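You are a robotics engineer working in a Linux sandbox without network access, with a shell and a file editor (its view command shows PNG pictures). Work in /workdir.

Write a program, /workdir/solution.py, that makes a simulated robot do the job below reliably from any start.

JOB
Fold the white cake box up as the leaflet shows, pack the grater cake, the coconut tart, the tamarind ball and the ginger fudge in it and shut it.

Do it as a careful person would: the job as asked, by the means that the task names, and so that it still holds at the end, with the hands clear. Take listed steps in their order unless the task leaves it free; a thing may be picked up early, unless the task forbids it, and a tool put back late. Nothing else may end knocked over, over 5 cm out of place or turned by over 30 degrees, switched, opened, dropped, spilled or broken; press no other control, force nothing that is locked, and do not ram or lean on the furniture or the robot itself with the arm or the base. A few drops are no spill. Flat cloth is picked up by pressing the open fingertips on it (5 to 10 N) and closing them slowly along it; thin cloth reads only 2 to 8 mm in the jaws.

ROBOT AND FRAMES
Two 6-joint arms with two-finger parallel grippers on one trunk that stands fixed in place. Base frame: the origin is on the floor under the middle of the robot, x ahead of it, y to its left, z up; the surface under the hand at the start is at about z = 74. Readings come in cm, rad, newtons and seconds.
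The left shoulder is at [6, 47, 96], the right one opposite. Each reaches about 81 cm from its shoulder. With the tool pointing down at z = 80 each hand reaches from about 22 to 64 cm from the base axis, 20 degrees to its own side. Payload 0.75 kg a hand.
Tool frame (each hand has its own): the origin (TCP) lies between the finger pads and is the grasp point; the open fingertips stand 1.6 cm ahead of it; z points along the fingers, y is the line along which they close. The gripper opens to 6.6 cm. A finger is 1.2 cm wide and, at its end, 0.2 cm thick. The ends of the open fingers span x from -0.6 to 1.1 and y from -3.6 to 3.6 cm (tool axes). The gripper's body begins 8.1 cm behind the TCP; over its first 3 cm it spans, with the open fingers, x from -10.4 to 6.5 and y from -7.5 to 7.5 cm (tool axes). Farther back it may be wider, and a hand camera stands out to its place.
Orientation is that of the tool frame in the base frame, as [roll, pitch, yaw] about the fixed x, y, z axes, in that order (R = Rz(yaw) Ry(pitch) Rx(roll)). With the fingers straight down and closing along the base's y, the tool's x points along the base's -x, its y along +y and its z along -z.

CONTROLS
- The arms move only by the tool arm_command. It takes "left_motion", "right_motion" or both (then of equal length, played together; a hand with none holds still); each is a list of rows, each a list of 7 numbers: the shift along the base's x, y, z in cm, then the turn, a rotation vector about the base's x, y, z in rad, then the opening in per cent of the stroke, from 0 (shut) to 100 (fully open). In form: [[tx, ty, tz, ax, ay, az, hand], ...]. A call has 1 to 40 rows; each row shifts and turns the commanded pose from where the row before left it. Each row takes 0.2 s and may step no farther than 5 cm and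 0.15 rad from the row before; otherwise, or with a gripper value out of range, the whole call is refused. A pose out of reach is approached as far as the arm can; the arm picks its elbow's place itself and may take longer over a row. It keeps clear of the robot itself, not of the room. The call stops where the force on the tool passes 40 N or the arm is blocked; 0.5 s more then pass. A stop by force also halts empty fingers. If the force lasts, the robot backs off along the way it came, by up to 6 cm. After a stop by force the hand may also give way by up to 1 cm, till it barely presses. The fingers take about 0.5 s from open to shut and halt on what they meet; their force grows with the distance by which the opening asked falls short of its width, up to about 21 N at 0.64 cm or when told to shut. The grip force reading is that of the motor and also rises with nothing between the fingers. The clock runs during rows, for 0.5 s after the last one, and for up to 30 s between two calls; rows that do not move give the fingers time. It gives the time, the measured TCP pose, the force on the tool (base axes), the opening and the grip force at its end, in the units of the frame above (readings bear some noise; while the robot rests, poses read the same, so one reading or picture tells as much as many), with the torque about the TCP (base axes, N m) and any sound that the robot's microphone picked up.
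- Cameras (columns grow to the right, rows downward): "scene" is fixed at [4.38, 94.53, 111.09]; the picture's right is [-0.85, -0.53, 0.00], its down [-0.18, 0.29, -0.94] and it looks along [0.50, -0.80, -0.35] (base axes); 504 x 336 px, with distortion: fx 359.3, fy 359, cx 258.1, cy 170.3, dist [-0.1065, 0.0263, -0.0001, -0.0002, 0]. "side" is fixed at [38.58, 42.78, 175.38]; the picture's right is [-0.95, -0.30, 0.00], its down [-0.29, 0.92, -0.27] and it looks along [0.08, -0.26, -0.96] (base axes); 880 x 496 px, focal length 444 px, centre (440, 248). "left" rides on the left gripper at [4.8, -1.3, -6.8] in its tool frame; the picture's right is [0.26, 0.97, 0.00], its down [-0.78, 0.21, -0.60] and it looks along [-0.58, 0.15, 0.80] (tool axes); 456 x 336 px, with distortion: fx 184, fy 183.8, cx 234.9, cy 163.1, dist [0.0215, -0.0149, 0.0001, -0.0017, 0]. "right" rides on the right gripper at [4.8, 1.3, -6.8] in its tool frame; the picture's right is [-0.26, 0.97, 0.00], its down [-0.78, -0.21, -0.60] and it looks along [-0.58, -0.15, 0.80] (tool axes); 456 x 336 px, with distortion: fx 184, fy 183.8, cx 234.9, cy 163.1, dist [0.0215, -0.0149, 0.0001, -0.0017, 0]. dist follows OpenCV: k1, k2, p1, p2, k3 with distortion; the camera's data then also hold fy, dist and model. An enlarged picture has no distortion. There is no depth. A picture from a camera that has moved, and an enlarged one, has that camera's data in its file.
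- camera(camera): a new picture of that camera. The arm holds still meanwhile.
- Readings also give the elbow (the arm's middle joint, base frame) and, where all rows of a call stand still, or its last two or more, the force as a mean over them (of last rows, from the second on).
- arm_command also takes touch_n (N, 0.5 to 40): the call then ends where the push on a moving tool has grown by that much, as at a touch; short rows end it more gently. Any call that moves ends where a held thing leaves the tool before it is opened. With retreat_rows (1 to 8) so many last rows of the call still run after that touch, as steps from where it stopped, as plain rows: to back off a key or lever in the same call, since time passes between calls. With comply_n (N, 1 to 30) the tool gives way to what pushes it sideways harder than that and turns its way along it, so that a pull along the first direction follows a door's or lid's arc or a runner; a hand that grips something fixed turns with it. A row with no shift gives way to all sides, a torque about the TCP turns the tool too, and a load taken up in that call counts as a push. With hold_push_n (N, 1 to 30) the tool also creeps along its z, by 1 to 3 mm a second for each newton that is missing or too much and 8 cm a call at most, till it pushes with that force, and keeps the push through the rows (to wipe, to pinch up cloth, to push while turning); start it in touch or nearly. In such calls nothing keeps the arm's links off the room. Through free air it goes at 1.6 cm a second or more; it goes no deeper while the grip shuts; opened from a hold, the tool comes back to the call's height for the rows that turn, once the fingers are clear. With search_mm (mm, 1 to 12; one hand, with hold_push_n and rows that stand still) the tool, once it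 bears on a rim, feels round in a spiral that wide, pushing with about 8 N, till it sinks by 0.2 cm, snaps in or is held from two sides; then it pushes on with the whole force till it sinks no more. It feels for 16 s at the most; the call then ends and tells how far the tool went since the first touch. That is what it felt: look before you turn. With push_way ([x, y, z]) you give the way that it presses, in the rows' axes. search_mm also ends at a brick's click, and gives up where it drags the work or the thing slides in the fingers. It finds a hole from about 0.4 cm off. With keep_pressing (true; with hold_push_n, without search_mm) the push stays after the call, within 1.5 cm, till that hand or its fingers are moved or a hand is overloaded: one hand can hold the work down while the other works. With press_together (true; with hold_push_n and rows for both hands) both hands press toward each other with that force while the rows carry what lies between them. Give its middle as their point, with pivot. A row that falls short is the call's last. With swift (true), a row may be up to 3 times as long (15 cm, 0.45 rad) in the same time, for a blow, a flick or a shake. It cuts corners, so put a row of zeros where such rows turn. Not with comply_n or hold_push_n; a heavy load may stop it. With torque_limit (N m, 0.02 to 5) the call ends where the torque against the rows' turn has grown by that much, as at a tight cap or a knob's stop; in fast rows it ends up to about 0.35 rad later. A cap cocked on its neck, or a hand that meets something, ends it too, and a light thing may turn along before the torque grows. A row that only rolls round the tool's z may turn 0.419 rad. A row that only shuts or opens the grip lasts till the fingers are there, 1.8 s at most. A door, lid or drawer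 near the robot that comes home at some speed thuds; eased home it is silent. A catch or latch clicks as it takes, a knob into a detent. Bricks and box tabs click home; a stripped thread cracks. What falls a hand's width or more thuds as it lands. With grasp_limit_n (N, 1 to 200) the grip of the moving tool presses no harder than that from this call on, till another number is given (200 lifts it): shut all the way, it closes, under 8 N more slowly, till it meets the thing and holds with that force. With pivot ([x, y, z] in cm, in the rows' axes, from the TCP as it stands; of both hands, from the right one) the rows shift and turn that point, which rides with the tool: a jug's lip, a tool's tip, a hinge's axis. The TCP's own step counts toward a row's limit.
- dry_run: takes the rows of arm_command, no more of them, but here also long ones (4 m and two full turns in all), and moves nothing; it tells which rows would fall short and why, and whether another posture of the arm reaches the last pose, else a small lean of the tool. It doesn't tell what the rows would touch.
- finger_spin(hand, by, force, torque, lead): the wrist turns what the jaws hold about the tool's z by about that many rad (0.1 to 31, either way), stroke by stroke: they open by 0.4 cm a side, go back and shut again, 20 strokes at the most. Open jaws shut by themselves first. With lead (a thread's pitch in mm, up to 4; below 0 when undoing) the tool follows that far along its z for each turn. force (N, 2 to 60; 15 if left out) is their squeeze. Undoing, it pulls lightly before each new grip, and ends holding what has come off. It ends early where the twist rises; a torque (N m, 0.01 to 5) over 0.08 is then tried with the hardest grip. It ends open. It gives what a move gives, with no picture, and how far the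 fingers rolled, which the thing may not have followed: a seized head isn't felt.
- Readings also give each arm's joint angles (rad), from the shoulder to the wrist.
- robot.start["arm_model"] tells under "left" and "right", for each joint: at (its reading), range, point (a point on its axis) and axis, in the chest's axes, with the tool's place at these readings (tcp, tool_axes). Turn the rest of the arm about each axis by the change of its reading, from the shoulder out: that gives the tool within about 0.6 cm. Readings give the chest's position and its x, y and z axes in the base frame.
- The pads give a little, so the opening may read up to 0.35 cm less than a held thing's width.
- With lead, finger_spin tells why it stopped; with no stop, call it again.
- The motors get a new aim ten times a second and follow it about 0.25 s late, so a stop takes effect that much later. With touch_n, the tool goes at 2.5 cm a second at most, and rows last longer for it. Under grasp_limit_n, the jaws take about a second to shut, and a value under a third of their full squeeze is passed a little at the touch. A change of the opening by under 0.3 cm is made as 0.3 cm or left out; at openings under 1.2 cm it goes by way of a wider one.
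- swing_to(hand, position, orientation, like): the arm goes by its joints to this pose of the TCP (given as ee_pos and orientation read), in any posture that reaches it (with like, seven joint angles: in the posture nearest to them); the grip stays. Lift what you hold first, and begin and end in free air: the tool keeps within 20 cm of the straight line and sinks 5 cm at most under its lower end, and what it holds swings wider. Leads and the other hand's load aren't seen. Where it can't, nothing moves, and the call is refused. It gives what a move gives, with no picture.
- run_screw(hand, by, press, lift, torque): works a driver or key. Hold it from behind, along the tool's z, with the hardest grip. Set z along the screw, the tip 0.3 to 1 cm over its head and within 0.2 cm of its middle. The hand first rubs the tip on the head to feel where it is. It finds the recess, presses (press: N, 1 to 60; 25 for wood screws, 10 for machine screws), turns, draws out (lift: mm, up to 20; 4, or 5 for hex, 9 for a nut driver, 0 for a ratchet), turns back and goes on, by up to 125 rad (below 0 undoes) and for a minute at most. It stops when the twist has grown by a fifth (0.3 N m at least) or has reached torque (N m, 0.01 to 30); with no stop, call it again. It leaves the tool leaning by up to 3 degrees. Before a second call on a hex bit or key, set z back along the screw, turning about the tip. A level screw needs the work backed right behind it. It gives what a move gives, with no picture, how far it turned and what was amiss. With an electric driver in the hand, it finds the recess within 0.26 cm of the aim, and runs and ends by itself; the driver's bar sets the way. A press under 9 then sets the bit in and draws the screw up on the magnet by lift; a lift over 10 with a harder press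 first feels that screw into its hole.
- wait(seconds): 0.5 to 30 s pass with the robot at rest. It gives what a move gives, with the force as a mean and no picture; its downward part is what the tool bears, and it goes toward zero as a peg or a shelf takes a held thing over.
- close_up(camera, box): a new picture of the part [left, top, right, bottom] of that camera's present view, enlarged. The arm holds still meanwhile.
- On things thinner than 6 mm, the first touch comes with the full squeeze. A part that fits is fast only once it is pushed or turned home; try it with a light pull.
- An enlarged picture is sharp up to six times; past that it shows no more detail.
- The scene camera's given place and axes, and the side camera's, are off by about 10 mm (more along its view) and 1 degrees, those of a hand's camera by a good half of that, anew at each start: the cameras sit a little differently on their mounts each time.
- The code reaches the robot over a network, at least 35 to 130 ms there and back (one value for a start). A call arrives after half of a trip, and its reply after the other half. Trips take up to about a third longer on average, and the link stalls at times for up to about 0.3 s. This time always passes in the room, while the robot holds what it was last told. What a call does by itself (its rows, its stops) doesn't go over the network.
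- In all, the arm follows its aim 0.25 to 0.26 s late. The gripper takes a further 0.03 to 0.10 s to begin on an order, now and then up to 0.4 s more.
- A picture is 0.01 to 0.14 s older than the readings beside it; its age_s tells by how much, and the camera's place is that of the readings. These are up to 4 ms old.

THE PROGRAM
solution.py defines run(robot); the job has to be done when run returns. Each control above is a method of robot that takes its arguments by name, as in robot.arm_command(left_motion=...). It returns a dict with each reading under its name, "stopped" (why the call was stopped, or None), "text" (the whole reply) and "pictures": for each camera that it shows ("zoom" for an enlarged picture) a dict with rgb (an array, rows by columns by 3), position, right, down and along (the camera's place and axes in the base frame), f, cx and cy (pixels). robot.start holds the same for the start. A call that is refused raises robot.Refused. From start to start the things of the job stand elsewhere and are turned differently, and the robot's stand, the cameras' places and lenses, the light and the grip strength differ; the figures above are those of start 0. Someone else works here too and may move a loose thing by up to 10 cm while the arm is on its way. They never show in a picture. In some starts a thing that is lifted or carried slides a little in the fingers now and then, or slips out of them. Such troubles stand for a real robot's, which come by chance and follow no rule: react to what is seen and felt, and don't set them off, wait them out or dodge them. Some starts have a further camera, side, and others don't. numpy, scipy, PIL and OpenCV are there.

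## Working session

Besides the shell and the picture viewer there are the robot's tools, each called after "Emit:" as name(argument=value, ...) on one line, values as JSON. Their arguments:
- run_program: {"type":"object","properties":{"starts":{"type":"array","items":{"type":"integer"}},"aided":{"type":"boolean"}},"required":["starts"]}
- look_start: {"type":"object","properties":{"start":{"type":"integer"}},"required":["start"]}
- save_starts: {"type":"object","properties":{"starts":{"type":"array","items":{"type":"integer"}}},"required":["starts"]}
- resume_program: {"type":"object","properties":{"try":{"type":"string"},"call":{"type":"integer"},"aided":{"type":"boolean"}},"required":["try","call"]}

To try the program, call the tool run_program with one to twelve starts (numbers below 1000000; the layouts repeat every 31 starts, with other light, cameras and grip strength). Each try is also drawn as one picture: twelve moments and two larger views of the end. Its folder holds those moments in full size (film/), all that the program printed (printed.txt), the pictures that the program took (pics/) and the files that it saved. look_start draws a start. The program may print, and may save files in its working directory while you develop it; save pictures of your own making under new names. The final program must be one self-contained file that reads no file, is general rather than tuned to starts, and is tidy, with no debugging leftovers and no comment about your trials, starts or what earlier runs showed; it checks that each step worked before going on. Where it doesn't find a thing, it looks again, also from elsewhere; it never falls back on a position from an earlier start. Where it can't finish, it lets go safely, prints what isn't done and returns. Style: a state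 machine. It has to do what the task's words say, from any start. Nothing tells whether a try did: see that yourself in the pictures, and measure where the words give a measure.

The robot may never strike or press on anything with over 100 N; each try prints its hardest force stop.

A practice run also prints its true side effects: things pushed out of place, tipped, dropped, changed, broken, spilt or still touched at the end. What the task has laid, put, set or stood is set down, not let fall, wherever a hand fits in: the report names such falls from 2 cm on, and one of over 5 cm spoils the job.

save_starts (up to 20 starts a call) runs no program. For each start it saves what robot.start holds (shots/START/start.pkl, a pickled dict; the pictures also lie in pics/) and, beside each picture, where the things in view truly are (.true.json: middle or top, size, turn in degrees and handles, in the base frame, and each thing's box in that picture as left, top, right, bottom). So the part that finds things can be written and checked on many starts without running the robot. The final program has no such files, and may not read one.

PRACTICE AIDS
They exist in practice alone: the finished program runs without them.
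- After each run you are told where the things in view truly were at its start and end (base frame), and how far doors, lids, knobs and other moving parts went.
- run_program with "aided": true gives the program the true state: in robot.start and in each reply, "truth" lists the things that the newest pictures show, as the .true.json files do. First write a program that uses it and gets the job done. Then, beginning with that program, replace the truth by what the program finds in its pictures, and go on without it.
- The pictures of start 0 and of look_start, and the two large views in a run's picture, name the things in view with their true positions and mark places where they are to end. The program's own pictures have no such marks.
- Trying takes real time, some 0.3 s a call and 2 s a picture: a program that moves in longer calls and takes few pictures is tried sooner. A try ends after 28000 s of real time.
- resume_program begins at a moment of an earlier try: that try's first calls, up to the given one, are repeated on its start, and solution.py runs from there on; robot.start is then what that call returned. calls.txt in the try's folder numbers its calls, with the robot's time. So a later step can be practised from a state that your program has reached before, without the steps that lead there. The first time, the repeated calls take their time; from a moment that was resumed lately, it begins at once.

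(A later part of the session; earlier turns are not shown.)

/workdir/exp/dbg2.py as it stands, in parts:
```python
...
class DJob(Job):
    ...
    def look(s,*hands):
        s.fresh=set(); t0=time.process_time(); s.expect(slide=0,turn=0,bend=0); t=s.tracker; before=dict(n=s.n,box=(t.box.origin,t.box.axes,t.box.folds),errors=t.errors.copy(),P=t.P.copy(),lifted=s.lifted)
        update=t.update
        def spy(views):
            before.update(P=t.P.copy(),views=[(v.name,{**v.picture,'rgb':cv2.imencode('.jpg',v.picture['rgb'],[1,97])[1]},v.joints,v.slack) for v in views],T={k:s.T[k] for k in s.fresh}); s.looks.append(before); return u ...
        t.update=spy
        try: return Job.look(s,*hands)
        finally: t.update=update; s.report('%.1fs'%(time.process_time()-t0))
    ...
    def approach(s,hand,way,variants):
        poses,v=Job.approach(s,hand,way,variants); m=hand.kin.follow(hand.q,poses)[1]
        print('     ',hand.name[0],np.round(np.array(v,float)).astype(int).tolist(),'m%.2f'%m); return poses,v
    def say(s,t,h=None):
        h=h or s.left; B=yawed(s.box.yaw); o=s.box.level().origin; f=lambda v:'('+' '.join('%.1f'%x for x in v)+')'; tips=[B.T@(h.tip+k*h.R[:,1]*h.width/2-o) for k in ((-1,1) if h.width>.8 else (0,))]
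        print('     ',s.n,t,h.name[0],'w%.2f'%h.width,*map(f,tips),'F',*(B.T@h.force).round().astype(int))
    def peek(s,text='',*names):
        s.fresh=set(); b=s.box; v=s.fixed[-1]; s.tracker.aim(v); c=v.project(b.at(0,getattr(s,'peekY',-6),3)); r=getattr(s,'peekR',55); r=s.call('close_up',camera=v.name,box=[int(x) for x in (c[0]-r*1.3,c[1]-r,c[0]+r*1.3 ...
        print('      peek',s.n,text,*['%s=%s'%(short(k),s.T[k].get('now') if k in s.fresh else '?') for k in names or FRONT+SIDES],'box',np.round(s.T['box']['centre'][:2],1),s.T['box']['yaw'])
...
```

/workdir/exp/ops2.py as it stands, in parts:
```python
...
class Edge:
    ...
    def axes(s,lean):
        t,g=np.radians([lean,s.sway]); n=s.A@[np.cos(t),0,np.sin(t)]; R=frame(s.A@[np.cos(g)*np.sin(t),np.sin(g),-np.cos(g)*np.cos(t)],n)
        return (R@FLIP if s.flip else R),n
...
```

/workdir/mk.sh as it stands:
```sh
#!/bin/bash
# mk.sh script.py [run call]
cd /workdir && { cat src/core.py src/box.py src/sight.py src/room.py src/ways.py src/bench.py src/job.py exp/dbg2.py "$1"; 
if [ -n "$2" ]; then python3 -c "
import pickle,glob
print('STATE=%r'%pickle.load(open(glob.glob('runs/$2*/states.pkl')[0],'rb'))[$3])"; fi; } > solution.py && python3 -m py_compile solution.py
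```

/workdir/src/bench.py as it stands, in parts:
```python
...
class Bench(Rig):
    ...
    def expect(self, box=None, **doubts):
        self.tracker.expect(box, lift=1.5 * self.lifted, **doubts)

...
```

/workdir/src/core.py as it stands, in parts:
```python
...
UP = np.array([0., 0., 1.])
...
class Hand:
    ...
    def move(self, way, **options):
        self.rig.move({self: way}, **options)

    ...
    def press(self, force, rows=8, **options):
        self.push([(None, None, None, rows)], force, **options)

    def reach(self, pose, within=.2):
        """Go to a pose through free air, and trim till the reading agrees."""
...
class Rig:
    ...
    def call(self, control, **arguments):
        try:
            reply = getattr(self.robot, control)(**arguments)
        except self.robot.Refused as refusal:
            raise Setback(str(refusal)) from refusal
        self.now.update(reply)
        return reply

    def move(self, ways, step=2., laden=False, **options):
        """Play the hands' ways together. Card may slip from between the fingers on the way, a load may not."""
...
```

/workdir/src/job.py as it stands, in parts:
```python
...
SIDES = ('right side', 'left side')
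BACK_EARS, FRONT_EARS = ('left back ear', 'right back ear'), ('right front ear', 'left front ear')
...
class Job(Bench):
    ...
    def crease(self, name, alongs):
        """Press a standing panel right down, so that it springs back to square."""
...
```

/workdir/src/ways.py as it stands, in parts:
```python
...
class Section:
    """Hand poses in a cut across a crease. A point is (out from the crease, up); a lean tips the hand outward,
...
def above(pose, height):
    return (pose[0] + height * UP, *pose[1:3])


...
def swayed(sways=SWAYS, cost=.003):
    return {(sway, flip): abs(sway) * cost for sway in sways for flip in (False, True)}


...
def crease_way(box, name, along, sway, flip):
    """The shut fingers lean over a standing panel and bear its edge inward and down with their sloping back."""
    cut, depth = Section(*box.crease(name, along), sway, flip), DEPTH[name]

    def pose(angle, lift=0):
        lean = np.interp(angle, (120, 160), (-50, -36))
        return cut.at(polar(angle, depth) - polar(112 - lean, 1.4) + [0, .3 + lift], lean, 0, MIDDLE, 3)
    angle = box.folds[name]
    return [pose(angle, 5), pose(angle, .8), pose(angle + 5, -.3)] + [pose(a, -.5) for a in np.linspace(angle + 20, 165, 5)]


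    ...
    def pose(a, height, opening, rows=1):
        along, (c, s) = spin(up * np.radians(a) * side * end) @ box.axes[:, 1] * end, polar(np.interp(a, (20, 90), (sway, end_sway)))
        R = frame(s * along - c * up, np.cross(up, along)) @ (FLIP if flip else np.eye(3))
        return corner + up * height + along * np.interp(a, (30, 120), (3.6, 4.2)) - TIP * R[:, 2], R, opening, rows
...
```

```bash
cd /workdir; cat src/sight.py src/room.py; cat exp/dbg2.py exp/s5.py exp/s4.py exp/s3.py
```

```text
# ---------------------------------------------------------------- sight

NAMES = list(PANELS)
PIVOT = np.array([40., 15., TABLE])


def sides_of(outline):
    """Corners, side vectors and outward normals of a convex outline."""
    a = np.array(outline, float)
    d = np.roll(a, -1, 0) - a
    n = np.c_[d[:, 1], -d[:, 0]] / np.linalg.norm(d, axis=1)[:, None]
    return a, d, n * np.sign(((a - a.mean(0)) * n).sum(1))[:, None]


class Outline:
    """Points along the panels' borders, each with its panel and the panel joined to it there (-1 at a cut edge)."""

    def __init__(self, step=.9):
        self.lines = np.zeros((len(NAMES), 8, 3))
        self.lines[..., 2] = -9
        points, normals, panels = [], [], []
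        for k, name in enumerate(NAMES):
            a, d, n = sides_of(PANELS[name][3])
            self.lines[k, :len(a)] = np.c_[n, -(a * n).sum(1)]
            for corner, side, normal in zip(a, d, n):
                count = int(np.linalg.norm(side) / step)
                points += [corner + side * (i + .5) / count for i in range(count)]
                normals += [normal] * count
                panels += [k] * count
        self.points, self.normals, self.panel = np.array(points), np.array(normals), np.array(panels)
        beyond = np.c_[self.points + .08 * self.normals, np.ones(len(points))]
        inside = np.einsum('pij,nj->npi', self.lines, beyond).max(2) < 0
        parent = np.array([NAMES.index(PANELS[n][0] or n) for n in NAMES])
        inside &= (parent == self.panel[:, None]) | (np.arange(len(NAMES)) == parent[self.panel][:, None])
        self.joined = np.where(inside.any(1), inside.argmax(1), -1)

    def seen(self, box, eye):
        """The edges that show from a point: places, directions out of their face, panels, and if a cut rim shows."""
        R, t = map(np.array, zip(*(box.placement(name) for name in NAMES)))
        local = np.einsum('pji,pj->pi', R, eye - t)
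        upper, k = local[:, 2] > CARD / 2, self.panel
        flat = np.c_[self.points, CARD * upper[k]]
        points = np.einsum('nij,nj->ni', R[k], flat) + t[k]
        ray = local[k] - flat
        cut = self.joined < 0
        keep = (cut | (upper[self.joined] != upper[k])) & (np.abs(ray[:, 2]) > .1 * np.linalg.norm(ray, axis=1))
        there = np.einsum('pji,npj->npi', R, points[:, None] - t)
        part = (CARD / 2 - there[..., 2]) / (local[:, 2] - there[..., 2] + 1e-9)
        hit = there + part[..., None] * (local - there)
        hit[..., 2] = 1
        hidden = (np.einsum('pij,npj->npi', self.lines, hit).max(2) < .05) & (part > 0) & (part < 1)
        others = np.arange(len(NAMES))
        keep &= ~(hidden & (others != k[:, None]) & (others != self.joined[:, None])).any(1)
        out = np.einsum('nij,nj->ni', R[k][..., :2], self.normals)
        along = np.cross(R[k][..., 2], out)
        rim = cut & ((ray[:, :2] * self.normals).sum(1) > 0)
        return points[keep], out[keep], along[keep], k[keep], rim[keep]


OUTLINE = Outline()


class View:
    """A picture without distortion, its maps of light, greenness and card, and its camera."""

    def __init__(self, name, picture, joints=None, loaded=False):
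        self.name, self.joints, rgb = name, joints, np.asarray(picture['rgb'], np.uint8)
        self.slack = (.05, .0005) if joints is None else (.4, .02) if loaded else (.1, .004)
        self.size = np.array(rgb.shape[1::-1])
        self.f, self.centre = np.array([picture['f'], picture.get('fy', picture['f'])]), np.array([picture['cx'], picture['cy']])
        self.given = np.array([picture[k] for k in ('right', 'down', 'along')]).T, np.array(picture['position'], float)
        self.axes, self.eye = self.given
        if 'dist' in picture:
            K = np.r_[np.c_[np.diag(self.f), self.centre], [[0, 0, 1]]]
            rgb = cv2.undistort(rgb, K, np.array(picture['dist'], float))
        rgb = cv2.GaussianBlur(rgb.astype(np.float32), (0, 0), .7) + 4
        least = rgb.min(2)
        white = np.median(rgb[(least >= np.percentile(least, 94)) & (least <= np.percentile(least, 98))], axis=0)
        self.colour = np.log(rgb / white)
        light, green = self.colour.mean(2), self.colour[..., 1] - self.colour[..., 0]
        dark = cv2.morphologyEx(np.uint8(self.colour.max(2) < -1.15), cv2.MORPH_OPEN, np.ones((4, 4)))
        self.known = 1 - cv2.dilate(dark, np.ones((5, 5))).astype(np.float32)
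        self.card = np.clip((.2 - green) / .1, 0, 1) * np.clip((light + 1.4) / .4, 0, 1)
        self.maps = np.dstack([light, green, self.card, self.known]).astype(np.float32)
        self.contrast = ((2 * self.card - 1) * self.known).astype(np.float32)

    def project(self, points):
        local = (points - self.eye) @ self.axes
        return local[..., :2] / np.maximum(local[..., 2:], .1) * self.f + self.centre

    def on_plane(self, pixels, z):
        rays = np.c_[(np.atleast_2d(pixels) - self.centre) / self.f, np.ones(np.size(pixels) // 2)] @ self.axes.T
        return self.eye + rays * ((z - self.eye[2]) / rays[:, 2:])

    def sample(self, maps, pixels):
        return cv2.remap(maps, pixels.astype(np.float32), None, cv2.INTER_LINEAR)

    def edges(self, box, reach):
        points, out, along, panel, rim = OUTLINE.seen(box, self.eye)
        pixels = self.project(points)
        keep = ((points - self.eye) @ self.axes[:, 2] > 3) & (pixels > 2).all(1) & (pixels < self.size - 3).all(1)
        return Edges(self, reach, *(x[keep] for x in (points, out, along, panel, rim))) if keep.any() else None

    def evidence(self, box):
        """How much the picture speaks for the box's edges, how many of them it shows and how many it should."""
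        edges = self.edges(box, 2)
        if not edges:
            return np.zeros(3)
        known, like = edges.known[:, 2], (edges.like * [.6, 1, 1, 1, .6]).max(1)
        odds = np.where(edges.rim, .25 + 2.2 * like, .6 + 1.8 * like) * (.2 + .8 * edges.card[:, 1:4].max(1))
        return np.array([np.log(odds[known]).sum(), (like[known] > .25).sum(), known.sum()])

    def cover(self, box):
        mask = np.zeros(self.size[::-1], np.uint8)
        for name in PANELS:
            corners = box.corners([name])
            if ((corners - self.eye) @ self.axes[:, 2]).min() > 1:
                cv2.fillConvexPoly(mask, self.project(corners).round().astype(np.int32), 1)
        return mask

    def silhouette(self, box):
        """Points just inside and just outside the box's silhouette, with +1 and -1."""
        points, out = (x[::2] for x in OUTLINE.seen(box, self.eye)[:2])
        border = self.sample(self.cover(box), self.project(points + 1.2 * out)[None])[0] == 0 if len(points) else []
        points, out = points[border], out[border]
        return np.r_[points - out, points + 1.2 * out], np.repeat([1., -1.], len(points))


class Edges:
    """The picture along short lines across the model's visible edges."""

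    def __init__(self, view, reach, points, out, along, panel, rim):
        pixels, depth = view.project(points), (points - view.eye) @ view.axes[:, 2]
        tangent = view.project(points + .02 * along) - pixels
        tangent /= np.linalg.norm(tangent, axis=1)[:, None] + 1e-9
        normal = tangent[:, ::-1] * [1, -1]
        normal *= np.sign(((view.project(points + .02 * out) - pixels) * normal).sum(1))[:, None]
        pull = np.c_[normal * view.f, -(normal * (pixels - view.centre)).sum(1)] / depth[:, None] @ view.axes.T
        self.pixels, self.panel, self.rim = pixels, panel, rim
        self.wrench, self.scale = np.c_[pull, np.cross(points - PIVOT, pull)], np.linalg.norm(pull, axis=1)
        line = pixels[:, None] + np.arange(-reach - 2, reach + 3)[:, None] * normal[:, None]
        light, green, card, known = np.mean([view.sample(view.maps, line + s * tangent[:, None]) for s in (-2, 0, 2)], 0).T
        fall, rise = light[1:-3] - light[3:-1], np.maximum(green[3:-1] - green[1:-3], 0)
        self.step = np.hypot(np.where(rim, np.maximum(fall, 0), fall), 2 * rise).T
        self.known, self.card = np.minimum(known[:-4], known[4:]).T > .9, card[:-4].T
        self.like = self.step ** 2 / (self.step ** 2 + .15 ** 2) * np.where(fall + rise > 0, 1, .6).T * self.card * self.known

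    def peaks(self):
        """Strength and exact place of the edges met along each line."""
        before, here, after = self.step[:, :-2], self.step[:, 1:-1], self.step[:, 2:]
        offset = np.clip(.5 * (before - after) / np.minimum(before + after - 2 * here, -1e-6), -.5, .5)
        n = here.shape[1] // 2
        return self.like[:, 1:-1] * ((here >= before) & (here > after)), np.arange(-n, n + 1) + offset


def twists(axes, point, slide=False):
    """Rows (shift at the pivot, turn) for turning about the columns of axes, after those for sliding along them."""
    axes = axes.T
    turns = np.c_[np.cross(axes, PIVOT - point), axes]
    return np.r_[np.c_[axes, 0 * axes], turns] if slide else turns


def search(views, outline, origin, radius, turn, step=1.):
    """The shift and turn on the table at which a pale thing's outline(view) best parts it from the green around."""
    steps = np.arange(-radius, radius + .01, step)
    shifts = np.stack(np.meshgrid(steps, steps, 0.), -1).reshape(-1, 1, 3)
    turns = np.radians(np.arange(-turn, turn + .01, 3 * step))
    score = np.zeros((len(turns), len(shifts)))
    for view in views:
        points, signs = outline(view)
        for k, angle in enumerate(turns if len(points) else ()):
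            placed = (points - origin) @ spin(UP * angle).T + origin + shifts
            score[k] += view.sample(view.contrast, view.project(placed)) @ signs
    k, n = np.unravel_index(score.argmax(), score.shape)
    return score[k, n], shifts[n, 0], np.degrees(turns[k])


class Tracker:
    """Least-squares estimate, with its covariance, of the box and of the errors of cameras and joints."""
    CAMERA = {'scene': 0, 'side': 6, 'left': 12, 'right': 18}
    ARM = {'left': 24, 'right': 30}
    POSE, FOLD, SIZE = 36, 41, 41 + len(NAMES)
    WEIGHT = .25

    def __init__(self, arms):
        self.arms, self.errors, self.box = arms, np.zeros(self.POSE), None
        fixed, mount, joints = [1.] * 3 + [.016] * 3, [.45] * 3 + [.008] * 3, [.02, .012, .014, .04, .03, .03]
        self.P = np.diag(np.square(2 * fixed + 2 * mount + 2 * joints + [0.] * (self.SIZE - self.POSE)))

    def loosen(self, index, sigma, anew):
        if anew:
            self.P[index], self.P[:, index] = 0, 0
        self.P[index, index] += np.square(sigma)

    def expect(self, box=None, slide=.3, turn=1., lift=0., bend=1., folds=()):
        """Tell how far the box may be from where it is thought to be; folds: name -> (angle, doubt), in degrees."""
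        box = box or self.box
        if not lift:
            box = box.stood(*box.origin[:2], box.yaw)
        self.box = box.folded({name: angle for name, (angle, _) in dict(folds).items()})
        tilt = max(lift / 12, .006)
        self.loosen(self.POSE + np.array([0, 1, 5]), [slide, slide, np.radians(turn)], False)
        self.loosen(self.POSE + np.array([2, 3, 4]), [max(lift, .03), tilt, tilt], True)
        self.loosen(np.arange(self.FOLD + 1, self.SIZE), np.radians(bend), False)
        for name, (_, doubt) in dict(folds).items():
            self.loosen(self.FOLD + NAMES.index(name), np.radians(doubt), True)

    def doubt(self, name):
        k = self.FOLD + NAMES.index(name)
        return np.degrees(np.sqrt(self.P[k, k]))

    def aim(self, view, errors=None, own=0):
        """Put a view's camera where it truly is."""
        errors = self.errors if errors is None else errors
        axes, eye = view.given
        if view.name in self.ARM:
            eye, axes = self.arms[view.name].displaced(view.joints, errors[self.ARM[view.name]:][:6], eye, axes)
        error = errors[self.CAMERA[view.name]:][:6] + own
        view.eye, view.axes = eye + axes @ error[:3], axes @ spin(error[3:])
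        return view

    def state(self, x, views):
        """The box for the corrections x; the views' cameras are set to match."""
        for k, view in enumerate(views):
            self.aim(view, self.errors + x[:self.POSE], x[self.SIZE + 6 * k:][:6])
        folds = {name: self.box.folds[name] + np.degrees(x[self.FOLD + k]) for k, name in enumerate(NAMES) if k}
        return Box(self.box.origin + x[self.POSE:][:3], spin(x[self.POSE + 3:][:3]) @ self.box.axes, folds)

    def measure(self, x, views, reach):
        """Edge candidates of all views, and how each correction moves the model's edges across them."""
        box, moves = self.state(x, views), np.zeros((len(NAMES), len(x), 6))
        moves[0, self.POSE:][:6] = twists(np.eye(3), box.origin, True)
        for k, name in list(enumerate(NAMES))[1:]:
            point, axes = box.crease(name)
            moves[k] = moves[NAMES.index(PANELS[name][0])]
            moves[k, self.FOLD + k] = twists(axes[:, 1:2], point + axes[:, 2] * CARD / 2)
        found = []
        for k, view in enumerate(views):
            edges, camera = view.edges(box, reach), np.zeros((len(x), 6))
            if edges:
                camera[self.CAMERA[view.name]:][:6] = camera[self.SIZE + 6 * k:][:6] = twists(view.axes, view.eye, True)
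                if view.name in self.ARM:
                    joints = self.arms[view.name].chain(view.joints)[0]
                    camera[self.ARM[view.name]:][:6] = [twists(axis[:, None], point)[0] for axis, point in joints]
                J = np.einsum('ndk,nk->nd', (moves - camera)[edges.panel], edges.wrench)
                found.append((J, *edges.peaks(), np.hypot(.7, .06 * edges.scale)))
        return [np.concatenate(part) for part in zip(*found)] if found else None

    def anneal(self, x, views, information, window, stages):
        """Draw the model onto the nearest edges through ever narrower windows."""
        H = information
        for reach, widths in stages:
            measured = self.measure(x, views, reach)
            if not measured:
                break
            J, strength, place, least = measured
            spread, step = np.sqrt(((J @ window) * J).sum(1)), np.zeros(len(x))
            for width in widths:
                s = np.clip(width * spread, least, reach / 2.5)
                near = strength ** 2 * np.exp(-.5 * ((place - (J @ step)[:, None]) / s[:, None]) ** 2)
                total = near.sum(1) + 1e-9
                weight = self.WEIGHT * total / (total + .15) / s ** 2
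                H = information + J.T @ (J * weight[:, None])
                step = np.linalg.solve(H, J.T @ (weight * (near * place).sum(1) / total) - information @ x)
            x = x + step
        return x, H

    def scan(self, x, views, k, sigma):
        """Try one crease at all likely angles."""
        angle, x = np.radians(self.box.folds[NAMES[k - self.FOLD]]), x.copy()
        tries = np.arange(max(-3 * sigma, -.15 - angle), min(3 * sigma, 3. - angle), .06)
        scores = []
        for x[k] in tries:
            box = self.state(x, views)
< truncated lines 277-284 >
...k_diag(self.P, np.diag(np.square(own))) + 1e-9 * np.eye(self.SIZE + 6 * len(views))
        x, window = np.zeros(len(prior)), prior.copy()
        if start is not None:
            pose = self.POSE + np.array([0, 1, 5])
            x[pose] = start
            prior[pose, pose] += np.square(start)
        information, sigma = np.linalg.inv(prior), np.sqrt(np.diag(prior))
        wide = [k for k in range(self.FOLD + 1, self.SIZE) if sigma[k] > .1]
        for _ in range(2):
            x, _ = self.anneal(x, views, information, window, ((36, (1.2, 1.2, 1, .8, .6)), (18, (.5, .4, .3, .2, .15))))
            if not wide:
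                break
            for k in wide:
                x = self.scan(x, views, k, sigma[k])
                window[k], window[:, k], window[k, k] = 0, 0, .04 ** 2
        x, H = self.anneal(x, views, information, window, ((8, (.2, .15, .1, .05)), (6, (0, 0, 0))))
        box = self.state(x, views)
        score, found, seen = np.sum([view.evidence(box) for view in views], 0)
        return score, found / (seen + 10), x, H

    def accept(self, views, x, H):
        self.box, self.errors = self.state(x, views), self.errors + x[:self.POSE]
        self.P = np.linalg.inv(H)[:self.SIZE, :self.SIZE]
        for name, k in self.ARM.items():
            self.arms[name].errors = self.errors[k:k + 6]

    def search(self, views, box, *extent):
        return search(views, lambda view: self.aim(view).silhouette(box), box.origin, *extent)

    def update(self, views):
        """Fit the pictures, searching wider if the box is not where it was thought; False if it is not found."""
        best = self.fit(views)
        if best[1] < .8:
            _, shift, turn = self.search(views, self.box, 12, 30)
            best = max(best, self.fit(views, np.r_[shift[:2], np.radians(turn)]), key=lambda result: result[0])
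        self.share = best[1]
        if best[1] > .55:
            self.accept(views, *best[2:])
        return best[1] > .55

    def find_blank(self, views):
        """Find the flat blank anywhere on the table."""
        guesses = []
        for yaw in range(0, 360, 60):
            box = Box([46, 25, TABLE], yawed(yaw))
            score, shift, turn = self.search(views, box, 26, 30, 2)
            guesses.append((score, Box(box.origin + shift, yawed(yaw + turn))))
        self.expect(box, 1.5, 4, bend=0)
        fits = []
        for _, self.box in sorted(guesses, key=lambda guess: -guess[0])[:4]:
            fits.append((self.fit(views)[0], self.box))
        self.box = max(fits, key=lambda fit: fit[0])[1]
        return self.update(views)


# ---------------------------------------------------------------- leaflet, table, tray and sweets

TRAY, TRAY_FLOOR = np.array([18., 19., 1.2]), .4


def find_sheet(views, origin, yaw, corners, radius, turn):
    """Place and turn of a pale four-sided thing, given its corners in its own axes; and how well it fits, 0 to 1."""
    sides = np.roll(corners, -1, 0) - corners
    border = np.concatenate([corners + sides * k for k in np.linspace(.05, .95, 12)])
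    inward = np.tile([unit(side) for side in np.roll(sides, -1, 0)], (12, 1))
    for step in (1.5, .3):
        points = np.r_[border + max(step, .5) * inward, border - max(step, .5) * inward] @ yawed(yaw).T + origin
        signs = np.repeat([1., -1.], len(border))
        score, shift, by = search(views, lambda view: (points, signs), origin, radius, turn, step)
        origin, yaw, radius, turn = origin + shift, yaw + by, 1.8, 5.4
    return origin, yaw, score / (sum(view.sample(view.known, view.project(points)[None]).sum() for view in views) + 20)


class Room:
    """What the arms must keep off: the table, the robot's stand and the leaflet on its easel."""
    LEAFLET = np.array([[0, -21, 0], [0, 21, 0], [15.1, 21, 26.2], [15.1, -21, 26.2]])

    def __init__(self):
        self.foot, self.facing, self.corner = None, None, np.zeros(2)

    def find_leaflet(self, views):
        foot, yaw, fit = find_sheet(views, np.array([68., 33., TABLE]), 0, self.LEAFLET, 21, 27)
        if fit > .3:
            self.foot, self.facing = foot, yawed(yaw)

    def find_table(self, views):
        """Find the near edge and the right end of the table, where its green begins."""
        for axis, across, along in ((0, np.arange(10., 45), np.arange(-15., 50)), (1, np.arange(-48., -12), np.arange(36., 62))):
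            cells = np.stack(np.meshgrid(across, along, TABLE), -1)[:, :, 0][..., [axis, 1 - axis, 2]]
            green = sum(view.sample(np.float32((view.colour[..., 1] - view.colour[..., 0] > .15) * view.known), view.project(cells))
                        for view in views).sum(0)
            self.corner[axis] = across[3 + np.correlate(green, [-1, -1, -1, 0, 1, 1, 1]).argmax()]

    def inside(self, points):
        """How far points lie inside the table's near edge and its right end."""
        return (np.asarray(points)[..., :2] - self.corner).min()

    def off_leaflet(self, points):
        if self.foot is None:
            return np.inf
        x, y, z = ((points - self.foot) @ self.facing).T
        return np.maximum.reduce([z * .5 - x * .866, np.abs(y) - 21, z - 26.2]).min()

    def clearance(self, points):
        stand = np.maximum(points[:, 0] - 19, points[:, 2] - 86).min()
        return min((points[:, 2].min() - TABLE) / 3, stand / 8, self.off_leaflet(points) / 8)


def find_tray(views, near, yaw, radius, turn):
    corners = np.array([[-.5, -.5, 1], [.5, -.5, 1], [.5, .5, 1], [-.5, .5, 1]]) * TRAY
    return find_sheet(views, np.r_[near[:2], TABLE], yaw, corners, radius, turn)


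def ring(*levels):
    angles = np.linspace(0, 2 * np.pi, 16, endpoint=False)
    return np.array([[r * np.cos(a), r * np.sin(a), z] for r, z in levels for a in angles])


def block(x, y, z):
    return np.array([[a * x / 2, b * y / 2, c * z] for a in (-1, 1) for b in (-1, 1) for c in (0, 1)])


# name: (corners of its solid, log of red over green and of green over blue)
SWEETS = {'coconut tart': (ring((2.1, 0), (2.55, 1.3), (1.5, 2.1)), (.23, .3)),
          'grater cake': (block(4.2, 4.2, 2.2), (.45, -.17)),
          'ginger fudge': (block(5, 3, 2), (.39, .55)),
          'tamarind ball': (ring((.9, 0), (1.5, .6), (1.65, 1.3), (1.4, 2), (.6, 2.6)), (.23, .13))}


def blobs(view, room, floor):
    """Patches of warm colour on the table: mask, colour and rough place."""
    warmth = view.colour[..., :2] - view.colour[..., 1:]
    warm = np.uint8((warmth[..., 0] > .1) & (view.colour[..., 0] > -2.1))
    warm = cv2.morphologyEx(cv2.morphologyEx(warm, cv2.MORPH_CLOSE, np.ones((2, 2))), cv2.MORPH_OPEN, np.ones((4, 4)))
    count, parts, _, middles = cv2.connectedComponentsWithStats(warm)
    places = view.on_plane(middles, floor + 1.1) - 1.1 * UP
    return [(parts == k, np.median(warmth[parts == k], axis=0), places[k]) for k in range(1, count) if room.inside(places[k]) > 0]


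def find_sweets(view, room, floor):
    """The sweets in a picture, standing at the height of a floor: name -> (overlap with its solid, place, yaw)."""
    found = {}
    for mask, colour, place in blobs(view, room, floor):
        name = min(SWEETS, key=lambda name: np.linalg.norm(colour - SWEETS[name][1]))
        middle, solid = np.argwhere(mask).mean(0)[::-1], SWEETS[name][0]
        for yaw in range(0, 180, 4 if len(solid) == 8 else 180):
            for _ in range(3):
                hull = cv2.convexHull(np.float32(view.project(solid @ yawed(yaw).T + place)))
                m = cv2.moments(hull)
                seen, drawn = view.on_plane([middle, np.array([m['m10'], m['m01']]) / (m['m00'] + 1e-9)], floor + 1.1)
                place = place + seen - drawn
            drawn = cv2.fillConvexPoly(np.zeros(mask.shape, np.uint8), np.int32(hull * 8), 1, shift=3) > 0
            overlap = (drawn & mask).sum() / (drawn | mask).sum()
            if overlap > found.get(name, (.45,))[0]:
                found[name] = overlap, place, yaw
    return found

import pickle,time,base64,zlib,traceback
np.set_printoptions(precision=2,suppress=True,linewidth=200)
_out=open('out.txt','w')
def print(*a):
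    _out.write(' '.join(str(x) for x in a)+'\n'); _out.flush()
short=lambda k:k.replace('left ','L').replace('right ','R').replace('front','f').replace('back','b').replace(' ','').replace('lidwing','wing').replace('lidflap','flap').replace('innerwall','inner').replace('walltop','top')
class DJob(Job):
    def __init__(s,robot):
        s.T={}; s.n=0; s.shown={}; s.fresh=set(); s.looks=[]; s.saved={}; s.tag=''
        if 'STATE' in globals():
            st=pickle.loads(zlib.decompress(base64.b64decode(STATE))); now=dict(robot.start); robot.start.update(st['start']); robot.start['pictures']={}
            Job.__init__(s,robot); s.now=now; s.restore(st)
        else:
            s.start0={k:robot.start[k] for k in ('arm_model','chest position')}
            s.pics0={k:{**v,'rgb':np.full_like(v['rgb'],128)} for k,v in robot.start['pictures'].items() if k in ('scene','side')}
            Job.__init__(s,robot)
        s.note(robot.start)
    verbose=''
    KEEP=('done','tray','home','sweets','lifted','grasp','n','T','start0','pics0','tries','stands','packed')
    def mark(s):
        t=s.tracker; b=t.box
        st=dict(start=s.start0,own={k:getattr(s,k) for k in s.KEEP if hasattr(s,k)},box=b and (b.origin,b.axes,b.folds),errors=t.errors,P=t.P.astype('f4'),room=dict(vars(s.room)),busy=[h.name for h in s.busy],hands=[(h.opening,h.sense) for h in s.hands])
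        s.saved[s.n]=base64.b64encode(zlib.compress(pickle.dumps(st))).decode(); pickle.dump(s.saved,open('states.pkl','wb'))
    def restore(s,st):
        vars(s).update(st['own']); t=s.tracker; t.box=Box(*st['box']); t.errors=st['errors']; t.P=st['P'].astype(float)+1e-7*np.eye(t.SIZE); vars(s.room).update(st['room']); s.busy={getattr(s,n) for n in st['busy']}
        for h,(o,se) in zip(s.hands,st['hands']): h.opening,h.sense,h.kin.errors=o,se,t.errors[t.ARM[h.name]:][:6]
        s.fixed=[s.view(k,v) for k,v in s.pics0.items()]; s.first=None
    def note(s,r):
        for t in r.get('truth',[]):
            n=t['name'].replace('white cake box','box').replace('box ',''); s.T[n]=t; s.fresh.add(n)
    def call(s,control,**a):
        r=Job.call(s,control,**a); s.n+=1; s.note(r)
        if s.verbose and control=='arm_command':
            for h in s.hands:
                if h.name+'_motion' in a and h.name[0] in s.verbose: s.say('',h)
        for l in r['text'].split('\n'):
            if 'out of reach' in l: print('  !',s.n,l[:5],l[55:170]); break
            if 'heard' in l or 'click' in l or 'thud' in l: print('  !',s.n,l[:100])
        return r
    def view(s,name,picture):
        v=Job.view(s,name,picture); v.picture=picture; return v
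    def look(s,*hands):
        s.fresh=set(); t0=time.process_time(); s.expect(slide=0,turn=0,bend=0); t=s.tracker; before=dict(n=s.n,box=(t.box.origin,t.box.axes,t.box.folds),errors=t.errors.copy(),P=t.P.copy(),lifted=s.lifted)
        update=t.update
        def spy(views):
            before.update(P=t.P.copy(),views=[(v.name,{**v.picture,'rgb':cv2.imencode('.jpg',v.picture['rgb'],[1,97])[1]},v.joints,v.slack) for v in views],T={k:s.T[k] for k in s.fresh}); s.looks.append(before); return update(views)
        t.update=spy
        try: return Job.look(s,*hands)
        finally: t.update=update; s.report('%.1fs'%(time.process_time()-t0))
    def report(s,text=''):
        b=s.box; T=s.T.get('box'); o=[]
        for k in NAMES[1:]:
            e=b.folds[k]; tr=s.T[k].get('now') if k in s.fresh else None; key=e if tr is None else tr
            if abs(key-s.shown.get(k,0))>4 or (tr is not None and abs(e-tr)>7): o.append('%s=%.0f/%s'%(short(k),e,'?' if tr is None else round(tr))); s.shown[k]=key
        d='' if 'box' not in s.fresh else 'd%s %.0f'%((b.at(0,0,.15)-T['centre']).round(1),wrapped(b.yaw-T['yaw']))
        print('  ',s.n,'%.2f'%s.tracker.share,text,'(%.1f %.1f %.0f)'%(*b.origin[:2],b.yaw),d,*o)
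    def approach(s,hand,way,variants):
        poses,v=Job.approach(s,hand,way,variants); m=hand.kin.follow(hand.q,poses)[1]
        print('     ',hand.name[0],np.round(np.array(v,float)).astype(int).tolist(),'m%.2f'%m); return poses,v
    def say(s,t,h=None):
        h=h or s.left; B=yawed(s.box.yaw); o=s.box.level().origin; f=lambda v:'('+' '.join('%.1f'%x for x in v)+')'; tips=[B.T@(h.tip+k*h.R[:,1]*h.width/2-o) for k in ((-1,1) if h.width>.8 else (0,))]
        print('     ',s.n,t,h.name[0],'w%.2f'%h.width,*map(f,tips),'F',*(B.T@h.force).round().astype(int))
    def peek(s,text='',*names):
        s.fresh=set(); b=s.box; v=s.fixed[-1]; s.tracker.aim(v); c=v.project(b.at(0,getattr(s,'peekY',-6),3)); r=getattr(s,'peekR',55); r=s.call('close_up',camera=v.name,box=[int(x) for x in (c[0]-r*1.3,c[1]-r,c[0]+r*1.3,c[1]+r)])
        print('      peek',s.n,text,*['%s=%s'%(short(k),s.T[k].get('now') if k in s.fresh else '?') for k in names or FRONT+SIDES],'box',np.round(s.T['box']['centre'][:2],1),s.T['box']['yaw'])
    def do(s,state,*a):
        s.mark(); print(s.n,state,*[x for x in a if not isinstance(x,Box)],'t%d'%s.now['time_s']); getattr(s,state)(*a)
    def finish(s):
        s.mark(); print('END',s.n); pickle.dump(s.looks,open('looks.pkl','wb'))
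def run(robot):
    j=DJob(robot)
    try: script(j)
    except Exception as e: print('EXC',j.n,traceback.format_exc()[-500:])
    j.finish()
def script(j):
    j.peekY=0; j.peekR=70; left=j.left; name='right side'
    poses,_=j.approach(left,lambda box,*v:crease_way(box,name,*v),{(-2,0,False):0})
    left.reach(poses[1],.3); left.move(poses[2:5])
    for t in (2,5,10,30,30):
        left.move([poses[4],above(poses[5],.6)]); left.press(12,6); j.peek('down',*SIDES); j.call('wait',seconds=t); j.say('')
        left.move([poses[4],poses[3],above(poses[1],1)]); j.peek('after %d'%t,*SIDES)
        left.move([poses[1],poses[2],poses[3]])
    left.move([above(poses[1],3)]); j.call('wait',seconds=30);  j.peek('later',*SIDES)
def script(j):
    left=j.left; j.peekY=-7; j.peekR=45
    if j.n<310:
        for e in FRONT_EARS: j.do('turn_front_ear',e)
        j.do('lift_front'); j.mark()
        poses,v=j.approach(left,roll_way,swayed((0,-10,10,-20,20)))
        left.reach(poses[1],.3); left.move(poses[2:5]); left.push(poses[5:],4); j.busy={left}
    j.verbose='l'; j.say(''); j.peek('rolled',*FRONT,*SIDES,'left front ear'); j.mark()
    cut=Section(*j.box.crease('front wall'),0,False)
    H=cut.where(left,MIDDLE)-polar(154,2.8); print(H)
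    F1=lambda th,lean,w,rows,d: cut.at(H+polar(th,2.8)+[-d,.4],lean,w,OUTER,rows)
    for p in (F1(163,-50,1.2,3,0),F1(172,-30,3,3,0),F1(182,-10,4.2,3,.1),F1(190,14,4.2,3,.2),F1(200,14,4.2,3,.3),F1(210,14,4.2,3,.4)):
        left.move([p]); j.peek('',*FRONT,*SIDES,'left front ear'); j.mark()
def script(j):
    for e in BACK_EARS: j.do('turn_ear',e)
    j.do('soften_back'); j.do('release_front'); j.do('carry',j.stand(2))
    for e in FRONT_EARS: j.do('turn_front_ear',e)
    j.verbose='r'; j.do('lift_front')
```

```bash
cd /workdir; ls runs | tail -3; cat tools/out.sh; tools/out.sh | cut -c1-170 | tail -30; cat runs/142*/out.txt | tail -24 | cut -c1-170
```

```text
141_start0
142_start0
143_start0
#!/bin/bash
cat $(ls -d /workdir/runs/* | tail -${1:-1} | head -1)/out.txt
   209 0.90 0.3s (43.2 22.0 9) d[-0.5 -0.3 -0. ] -1 top=12/11 inner=32/36 lid=14/? Lside=76/76 Rside=75/76
      l [-2, 0, 0] m0.29
      peek 216 down Rside=136.4 Lside=75.6 box [43.8 22.3] 9.0
      217  l w0.00 (6.1 -2.5 3.2) F -6 5 12
      peek 219 after 2 Rside=78.8 Lside=75.6 box [43.8 22.3] 9.0
      peek 223 down Rside=129.4 Lside=75.5 box [44.3 22.2] 8.0
      224  l w0.00 (6.4 -2.5 3.7) F -5 4 11
      peek 226 after 5 Rside=78.8 Lside=75.5 box [44.2 22.2] 8.0
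      peek 230 down Rside=136.1 Lside=75.5 box [44.3 22.2] 8.0
      231  l w0.00 (6.3 -2.5 3.3) F -5 5 12
      peek 233 after 10 Rside=79.6 Lside=75.5 box [44.4 22.2] 8.0
      peek 237 down Rside=135.4 Lside=75.5 box [44.5 22.1] 7.0
      238  l w0.00 (6.2 -2.5 3.2) F -4 3 10
      peek 240 after 30 Rside=81.0 Lside=75.5 box [44.5 22.1] 7.0
      peek 244 down Rside=136.6 Lside=75.5 box [44.6 22.1] 7.0
      245  l w0.00 (6.3 -2.4 3.1) F -3 2 11
      peek 247 after 30 Rside=81.7 Lside=75.4 box [44.6 22.1] 7.0
      peek 251 later Rside=81.5 Lside=75.4 box [44.6 22.1] 7.0
END 251
      212  l w0.00 (10.8 -2.0 5.4) F -5 8 4
      213  l w0.00 (10.3 -2.0 4.6) F 2 -1 4
      peek 214  Rside=75.3 Lside=75.7 box [43.6 22.3] 10.0
      215  l w0.00 (9.5 -2.0 4.8) F 9 -6 -1
      peek 216  Rside=86.2 Lside=75.7 box [43.6 22.3] 10.0
      217  l w0.00 (7.8 -2.0 4.6) F 5 -3 3
      peek 218  Rside=105.6 Lside=75.7 box [43.6 22.3] 10.0
      219  l w0.00 (6.0 -2.4 3.1) F -1 1 14
      peek 220  Rside=139.2 Lside=75.6 box [44.3 22.2] 8.0
      221  l w0.00 (5.7 -2.4 2.7) F -11 9 25
      peek 222  Rside=144.0 Lside=75.6 box [44.3 22.2] 8.0
      223  l w0.00 (6.0 -2.5 2.9) F 5 -1 4
EXC 223 ~~~~~~~~~~~~^^^^
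  File "solution.py", line 1253, in crease
    left.move([p]); self.peek('',*SIDES)
    ~~~~~~~~~^^^^^
  File "solution.py", line 205, in move
    self.rig.move({self: way}, **options)
    ~~~~~~~~~~~~~^^^^^^^^^^^^^^^^^^^^^^^^
  File "solution.py", line 277, in move
    raise Setback(reply['stopped'])
<run_path>.Setback: stopped in row 3 (left hand): the force on the tool passed its limit at 48 N (the readings are from after the stop); the commanded pose is now the mea

END 223
```

```bash
cd /workdir; cat > exp/s5.py <<'E'
def script(j):
    j.peekY=0; j.peekR=70; left=j.left
    for name,force in (('right side',20),('left side',26)):
        poses,_=j.approach(left,lambda box,*v:crease_way(box,name,*v),{(a,s,f):abs(s)*.003 for a in (-2,) for s,f in swayed()})
        left.reach(poses[1],.3); left.move(poses[2:5])
        for t in (30,30):
            left.move([poses[4],poses[5]]); left.press(force,10,keep_pressing=True); j.peek('down',*SIDES); j.call('wait',seconds=t); j.say(''); j.peek('down',*SIDES,*BACK_EARS)
            left.move([poses[4],poses[3],above(poses[1],1)]); j.peek('after %d'%t,*SIDES,*BACK_EARS)
            left.move([poses[1],poses[2],poses[3]])
        left.move([above(poses[1],5)]); j.expect(slide=1,turn=3,folds={name:(84,8)}); j.look()
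E
./mk.sh exp/s5.py 142 204
```

```text
(no output)
```

Emit:
resume_program(try="142_start0", call=204, aided=true)

```text
start 0: the program ran to its end; ended at 431 s after 60 calls; force stops 0; side effects: sweet box inner is still touched; picture: runs/144_start0/film.png
truly, at the start (base frame, cm): white cake box middle [41.0, 19.8, 74.1], turned 17.0 degrees; grater cake middle [45.0, -8.2, 75.5], turned -69.0 degrees; white cake box inside top [41.0, 19.9, 74.3], turned 17.0 degrees; coconut tart middle [47.3, -15.9, 75.4], turned -73.0 degrees; tamarind ball middle [53.0, -5.7, 75.7], turned -73.0 degrees; ginger fudge middle [55.4, -13.4, 75.4], turned 7.0 degrees; white cake box left side middle [30.9, 16.7, 74.1], turned to 0.0 degrees (shut 90.0, open 0.0); white cake box left front ear middle [34.1, 5.9, 74.1], turned to -0.0 degrees (shut 90.0, open 0.0); white cake box front wall middle [44.2, 9.1, 74.1], turned to -0.0 degrees (shut 90.0, open 0.0); white cake box wall top middle [45.0, 6.4, 74.1], turned to -0.0 degrees (shut 90.0, open 0.0); white cake box left back ear middle [27.7, 27.3, 74.1], turned to 0.0 degrees (shut 90.0, open 0.0); cooling tray middle [50.2, -10.8, 74.6], turned -73.0 degrees; white cake box inner wall middle [45.8, 3.8, 74.1], turned to 0.0 degrees (shut 90.0, open 0.0); white cake box back wall middle [37.9, 30.4, 74.1], turned to -0.0 degrees (shut 90.0, open 0.0); white cake box right side middle [51.2, 22.8, 74.1], turned to 0.0 degrees (shut 90.0, open 0.0); white cake box right front ear middle [54.4, 12.0, 74.1], turned to -0.0 degrees (shut 90.0, open 0.0)
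truly, at the end (base frame, cm): white cake box middle [41.4, 22.6, 74.2], turned 16.0 degrees; white cake box inside top [41.3, 22.7, 74.3], turned 16.0 degrees; coconut tart middle [47.3, -15.9, 75.4], turned -73.0 degrees; tamarind ball middle [53.0, -5.7, 75.7], turned -73.0 degrees; ginger fudge middle [55.4, -13.4, 75.4], turned 7.0 degrees; white cake box inner wall middle [45.8, 7.3, 76.0], turned to 39.4 degrees (shut 90.0, open 0.0); white cake box wall top middle [45.3, 9.2, 74.2], turned to 6.5 degrees (shut 90.0, open 0.0); white cake box front wall middle [44.5, 11.9, 74.1], turned to -0.0 degrees (shut 90.0, open 0.0); white cake box left front ear middle [34.5, 9.6, 76.5], turned to -41.5 degrees (shut 90.0, open 0.0); white cake box left side middle [33.4, 20.3, 76.6], turned to 87.4 degrees (shut 90.0, open 0.0); white cake box left back ear middle [28.8, 29.7, 76.5], turned to -42.0 degrees (shut 90.0, open 0.0); white cake box right front ear middle [54.4, 15.6, 76.4], turned to -45.5 degrees (shut 90.0, open 0.0); white cake box right side middle [49.5, 24.9, 76.6], turned to 83.6 degrees (shut 90.0, open 0.0); cooling tray middle [50.2, -10.8, 74.6], turned -73.0 degrees; white cake box back wall middle [38.3, 33.3, 74.2], turned to -0.2 degrees (shut 90.0, open 0.0); white cake box right back ear middle [48.1, 35.5, 76.4], turned to -36.1 degrees (shut 90.0, open 0.0)
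truly, parts that move: white cake box left side turns from 90 (shut) to 0 (open) degrees: 0 at the start, 0 to 162.3 on the way, 87.4 at the end; white cake box left front ear turns from 90 (shut) to 0 (open) degrees: -0 at the start, -77.9 to -0 on the way, -41.5 at the end; white cake box front wall turns from 90 (shut) to 0 (open) degrees: -0 at the start, -1.4 to 4.5 on the way, -0 at the end; white cake box wall top turns from 90 (shut) to 0 (open) degrees: -0 at the start, -0 to 11.3 on the way, 6.5 at the end; white cake box left back ear turns from 90 (shut) to 0 (open) degrees: 0 at the start, -78.3 to 0 on the way, -42 at the end; white cake box inner wall turns from 90 (shut) to 0 (open) degrees: 0 at the start, 0 to 46.6 on the way, 39.4 at the end; white cake box back wall turns from 90 (shut) to 0 (open) degrees: -0 at the start, -3.2 to 2.7 on the way, -0.2 at the end; white cake box right side turns from 90 (shut) to 0 (open) degrees: 0 at the start, 0 to 162.6 on the way, 83.6 at the end
```

```bash
cd /workdir; tools/out.sh | cut -c1-170
```

```text
   209 0.91 0.3s (43.2 22.0 9) d[-0.5 -0.3 -0. ] -1 top=12/11 inner=32/36 lid=13/? Lside=76/76 Rside=75/76
      l [-2, 0, 0] m0.28
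      peek 216 down Rside=141.8 Lside=75.6 box [44.3 22.1] 8.0
      217  l w0.00 (6.5 -2.9 1.2) F -2 2 15
      peek 218 down Rside=161.2 Lside=75.6 Lbear=? Rbear=-74.7 box [44.6 22.1] 7.0
      peek 220 after 30 Rside=97.5 Lside=75.6 Lbear=? Rbear=-42.5 box [44.6 22.1] 7.0
      peek 224 down Rside=158.2 Lside=75.5 box [44.7 22. ] 7.0
      225  l w0.00 (7.1 -2.9 1.0) F -5 6 23
      peek 226 down Rside=162.6 Lside=75.5 Lbear=? Rbear=-78.8 box [44.8 22. ] 7.0
      peek 228 after 30 Rside=113.1 Lside=75.5 Lbear=? Rbear=-45.2 box [44.  22.3] 8.0
   234 0.82 0.7s (43.6 22.0 8) d[-0.4 -0.3 -0. ] -0 Rside=98/98 Rfear=-1/-45 Rbear=-1/-45
   240 0.83 0.2s (43.5 22.0 8) d[-0.5 -0.3 -0. ] -0 Rfear=-1/-45 Rbear=-1/?
      l [-2, 0, 1] m0.24
      peek 246 down Rside=93.1 Lside=146.4 box [44.  22.3] 8.0
      247  l w0.00 (-5.6 -2.5 1.0) F -2 5 29
      peek 248 down Rside=87.2 Lside=162.3 Lbear=-78.3 Rbear=? box [44.  22.3] 8.0
      peek 250 after 30 Rside=88.0 Lside=141.3 Lbear=-58.9 Rbear=? box [38.7 23.3] 21.0
      peek 254 down Rside=81.8 Lside=97.3 box [41.5 22.5] 17.0
      255  l w0.00 (-5.8 -3.4 2.4) F -9 1 30
      peek 256 down Rside=83.2 Lside=97.2 Lbear=-44.8 Rbear=? box [42.  22.5] 15.0
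      peek 258 after 30 Rside=83.5 Lside=80.6 Lbear=-42.4 Rbear=? box [41.4 22.6] 16.0
   264 0.66 1.7s (40.9 22.3 16) d[-0.5 -0.3 -0. ] -0 top=13/6 inner=32/39 Lside=86/87 Lfear=-1/-42 Lbear=-0/-42 Rside=97/84 Rfear=-2/-46
END 264
```

```bash
cd /workdir; python3 - <<'E'
import re
s=open('src/ways.py').read()
s=s.replace("lean = np.interp(angle, (120, 160), (-50, -36))","lean = np.interp(angle, (110, 140), (-50, -38))")
s=s.replace("[pose(a, -.5) for a in np.linspace(angle + 20, 165, 5)]","[pose(a, -.5) for a in np.linspace(angle + 20, 145, 4)]")
open('src/ways.py','w').write(s)
E
cat > exp/s5.py <<'E'
def script(j):
    j.peekY=0; j.peekR=80; left=j.left
    for name,force in (('right side',22),('left side',28)):
        poses,_=j.approach(left,lambda box,*v:crease_way(box,name,*v),{(a,s,f):abs(s)*.003 for a in (-2,) for s,f in swayed()})
        cut=Section(*j.box.crease(name))
        left.reach(poses[1],.3); left.move(poses[2:]); j.peek('down',*SIDES); j.say(''); z=left.tip[2]
        for k in range(14):
            left.press(force,8,keep_pressing=True); j.say('t%.0f'%j.now['time_s']); j.peek('down',*SIDES,name[:-4]+'front ear')
            if j.T[name]['now']>152: break
        left.move([(left.p+4*UP,None,None,3),(left.p+cut.axes@[-4,0,9],None,None,4)]); j.peek('after',*SIDES,name[:-4]+'front ear')
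        j.expect(slide=1,turn=3,folds={name:(88,8),name[:-4]+'front ear':(-30,20),name[:-4]+'back ear':(-30,20)}); j.look()
E
./mk.sh exp/s5.py 142 204; sed -n '/def scan/,/def fit/p' src/sight.py
```

```text
    def scan(self, x, views, k, sigma):
        """Try one crease at all likely angles."""
        angle, x = np.radians(self.box.folds[NAMES[k - self.FOLD]]), x.copy()
        tries = np.arange(max(-3 * sigma, -.15 - angle), min(3 * sigma, 3. - angle), .06)
        scores = []
        for x[k] in tries:
            box = self.state(x, views)
            scores.append(self.WEIGHT * sum(view.evidence(box)[0] for view in views) - .5 * (x[k] / sigma) ** 2)
        x[k] = tries[np.argmax(scores)]
        return x

    def fit(self, views, start=None):
```

Emit:
resume_program(try="142_start0", call=204, aided=true)

```text
start 0: the program ran to its end; ended at 286 s after 43 calls; force stops 0; side effects: sweet box inner is still touched; sweet box left side is still touched; picture: runs/145_start0/film.png
truly, at the start (base frame, cm): white cake box middle [41.0, 19.8, 74.1], turned 17.0 degrees; grater cake middle [45.0, -8.2, 75.5], turned -69.0 degrees; white cake box inside top [41.0, 19.9, 74.3], turned 17.0 degrees; coconut tart middle [47.3, -15.9, 75.4], turned -73.0 degrees; tamarind ball middle [53.0, -5.7, 75.7], turned -73.0 degrees; ginger fudge middle [55.4, -13.4, 75.4], turned 7.0 degrees; white cake box left side middle [30.9, 16.7, 74.1], turned to 0.0 degrees (shut 90.0, open 0.0); white cake box left front ear middle [34.1, 5.9, 74.1], turned to -0.0 degrees (shut 90.0, open 0.0); white cake box front wall middle [44.2, 9.1, 74.1], turned to -0.0 degrees (shut 90.0, open 0.0); white cake box wall top middle [45.0, 6.4, 74.1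], turned to -0.0 degrees (shut 90.0, open 0.0); white cake box left back ear middle [27.7, 27.3, 74.1], turned to 0.0 degrees (shut 90.0, open 0.0); cooling tray middle [50.2, -10.8, 74.6], turned -73.0 degrees; white cake box inner wall middle [45.8, 3.8, 74.1], turned to 0.0 degrees (shut 90.0, open 0.0); white cake box back wall middle [37.9, 30.4, 74.1], turned to -0.0 degrees (shut 90.0, open 0.0); white cake box right side middle [51.2, 22.8, 74.1], turned to 0.0 degrees (shut 90.0, open 0.0); white cake box right front ear middle [54.4, 12.0, 74.1], turned to -0.0 degrees (shut 90.0, open 0.0)
truly, at the end (base frame, cm): white cake box middle [38.4, 23.2, 80.2], turned 24.0 degrees; white cake box inside top [38.4, 23.3, 80.4], turned 24.0 degrees; coconut tart middle [47.3, -15.9, 75.4], turned -73.0 degrees; tamarind ball middle [53.0, -5.7, 75.7], turned -73.0 degrees; ginger fudge middle [55.4, -13.4, 75.4], turned 7.0 degrees; white cake box left side middle [33.1, 20.4, 82.1], turned to 144.9 degrees (shut 90.0, open 0.0); white cake box inner wall middle [44.1, 9.3, 76.4], turned to 58.8 degrees (shut 90.0, open 0.0); white cake box left front ear middle [36.5, 10.2, 79.7], turned to -26.7 degrees (shut 90.0, open 0.0); white cake box wall top middle [43.1, 11.2, 75.0], turned to 9.3 degrees (shut 90.0, open 0.0); white cake box front wall middle [42.2, 13.5, 76.3], turned to -9.6 degrees (shut 90.0, open 0.0); white cake box left back ear middle [28.9, 29.3, 86.6], turned to -27.2 degrees (shut 90.0, open 0.0); white cake box right side middle [46.4, 25.8, 81.7], turned to 89.7 degrees (shut 90.0, open 0.0); white cake box back wall middle [34.5, 33.0, 83.6], turned to -3.2 degrees (shut 90.0, open 0.0); white cake box right front ear middle [51.2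, 16.5, 78.1], turned to -20.8 degrees (shut 90.0, open 0.0); white cake box right back ear middle [43.5, 35.8, 85.1], turned to -21.1 degrees (shut 90.0, open 0.0); cooling tray middle [50.2, -10.8, 74.6], turned -73.0 degrees
truly, parts that move: white cake box left side turns from 90 (shut) to 0 (open) degrees: 0 at the start, 0 to 152.4 on the way, 144.9 at the end; white cake box left front ear turns from 90 (shut) to 0 (open) degrees: -0 at the start, -40.5 to -0 on the way, -26.7 at the end; white cake box front wall turns from 90 (shut) to 0 (open) degrees: -0 at the start, -9.7 to 0.9 on the way, -9.6 at the end; white cake box wall top turns from 90 (shut) to 0 (open) degrees: -0 at the start, -0 to 11.3 on the way, 9.3 at the end; white cake box left back ear turns from 90 (shut) to 0 (open) degrees: 0 at the start, -40.9 to 0 on the way, -27.2 at the end; white cake box inner wall turns from 90 (shut) to 0 (open) degrees: 0 at the start, 0 to 58.9 on the way, 58.8 at the end; white cake box back wall turns from 90 (shut) to 0 (open) degrees: -0 at the start, -3.2 to 0.1 on the way, -3.2 at the end; white cake box right side turns from 90 (shut) to 0 (open) degrees: 0 at the start, 0 to 153.9 on the way, 89.7 at the end
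```

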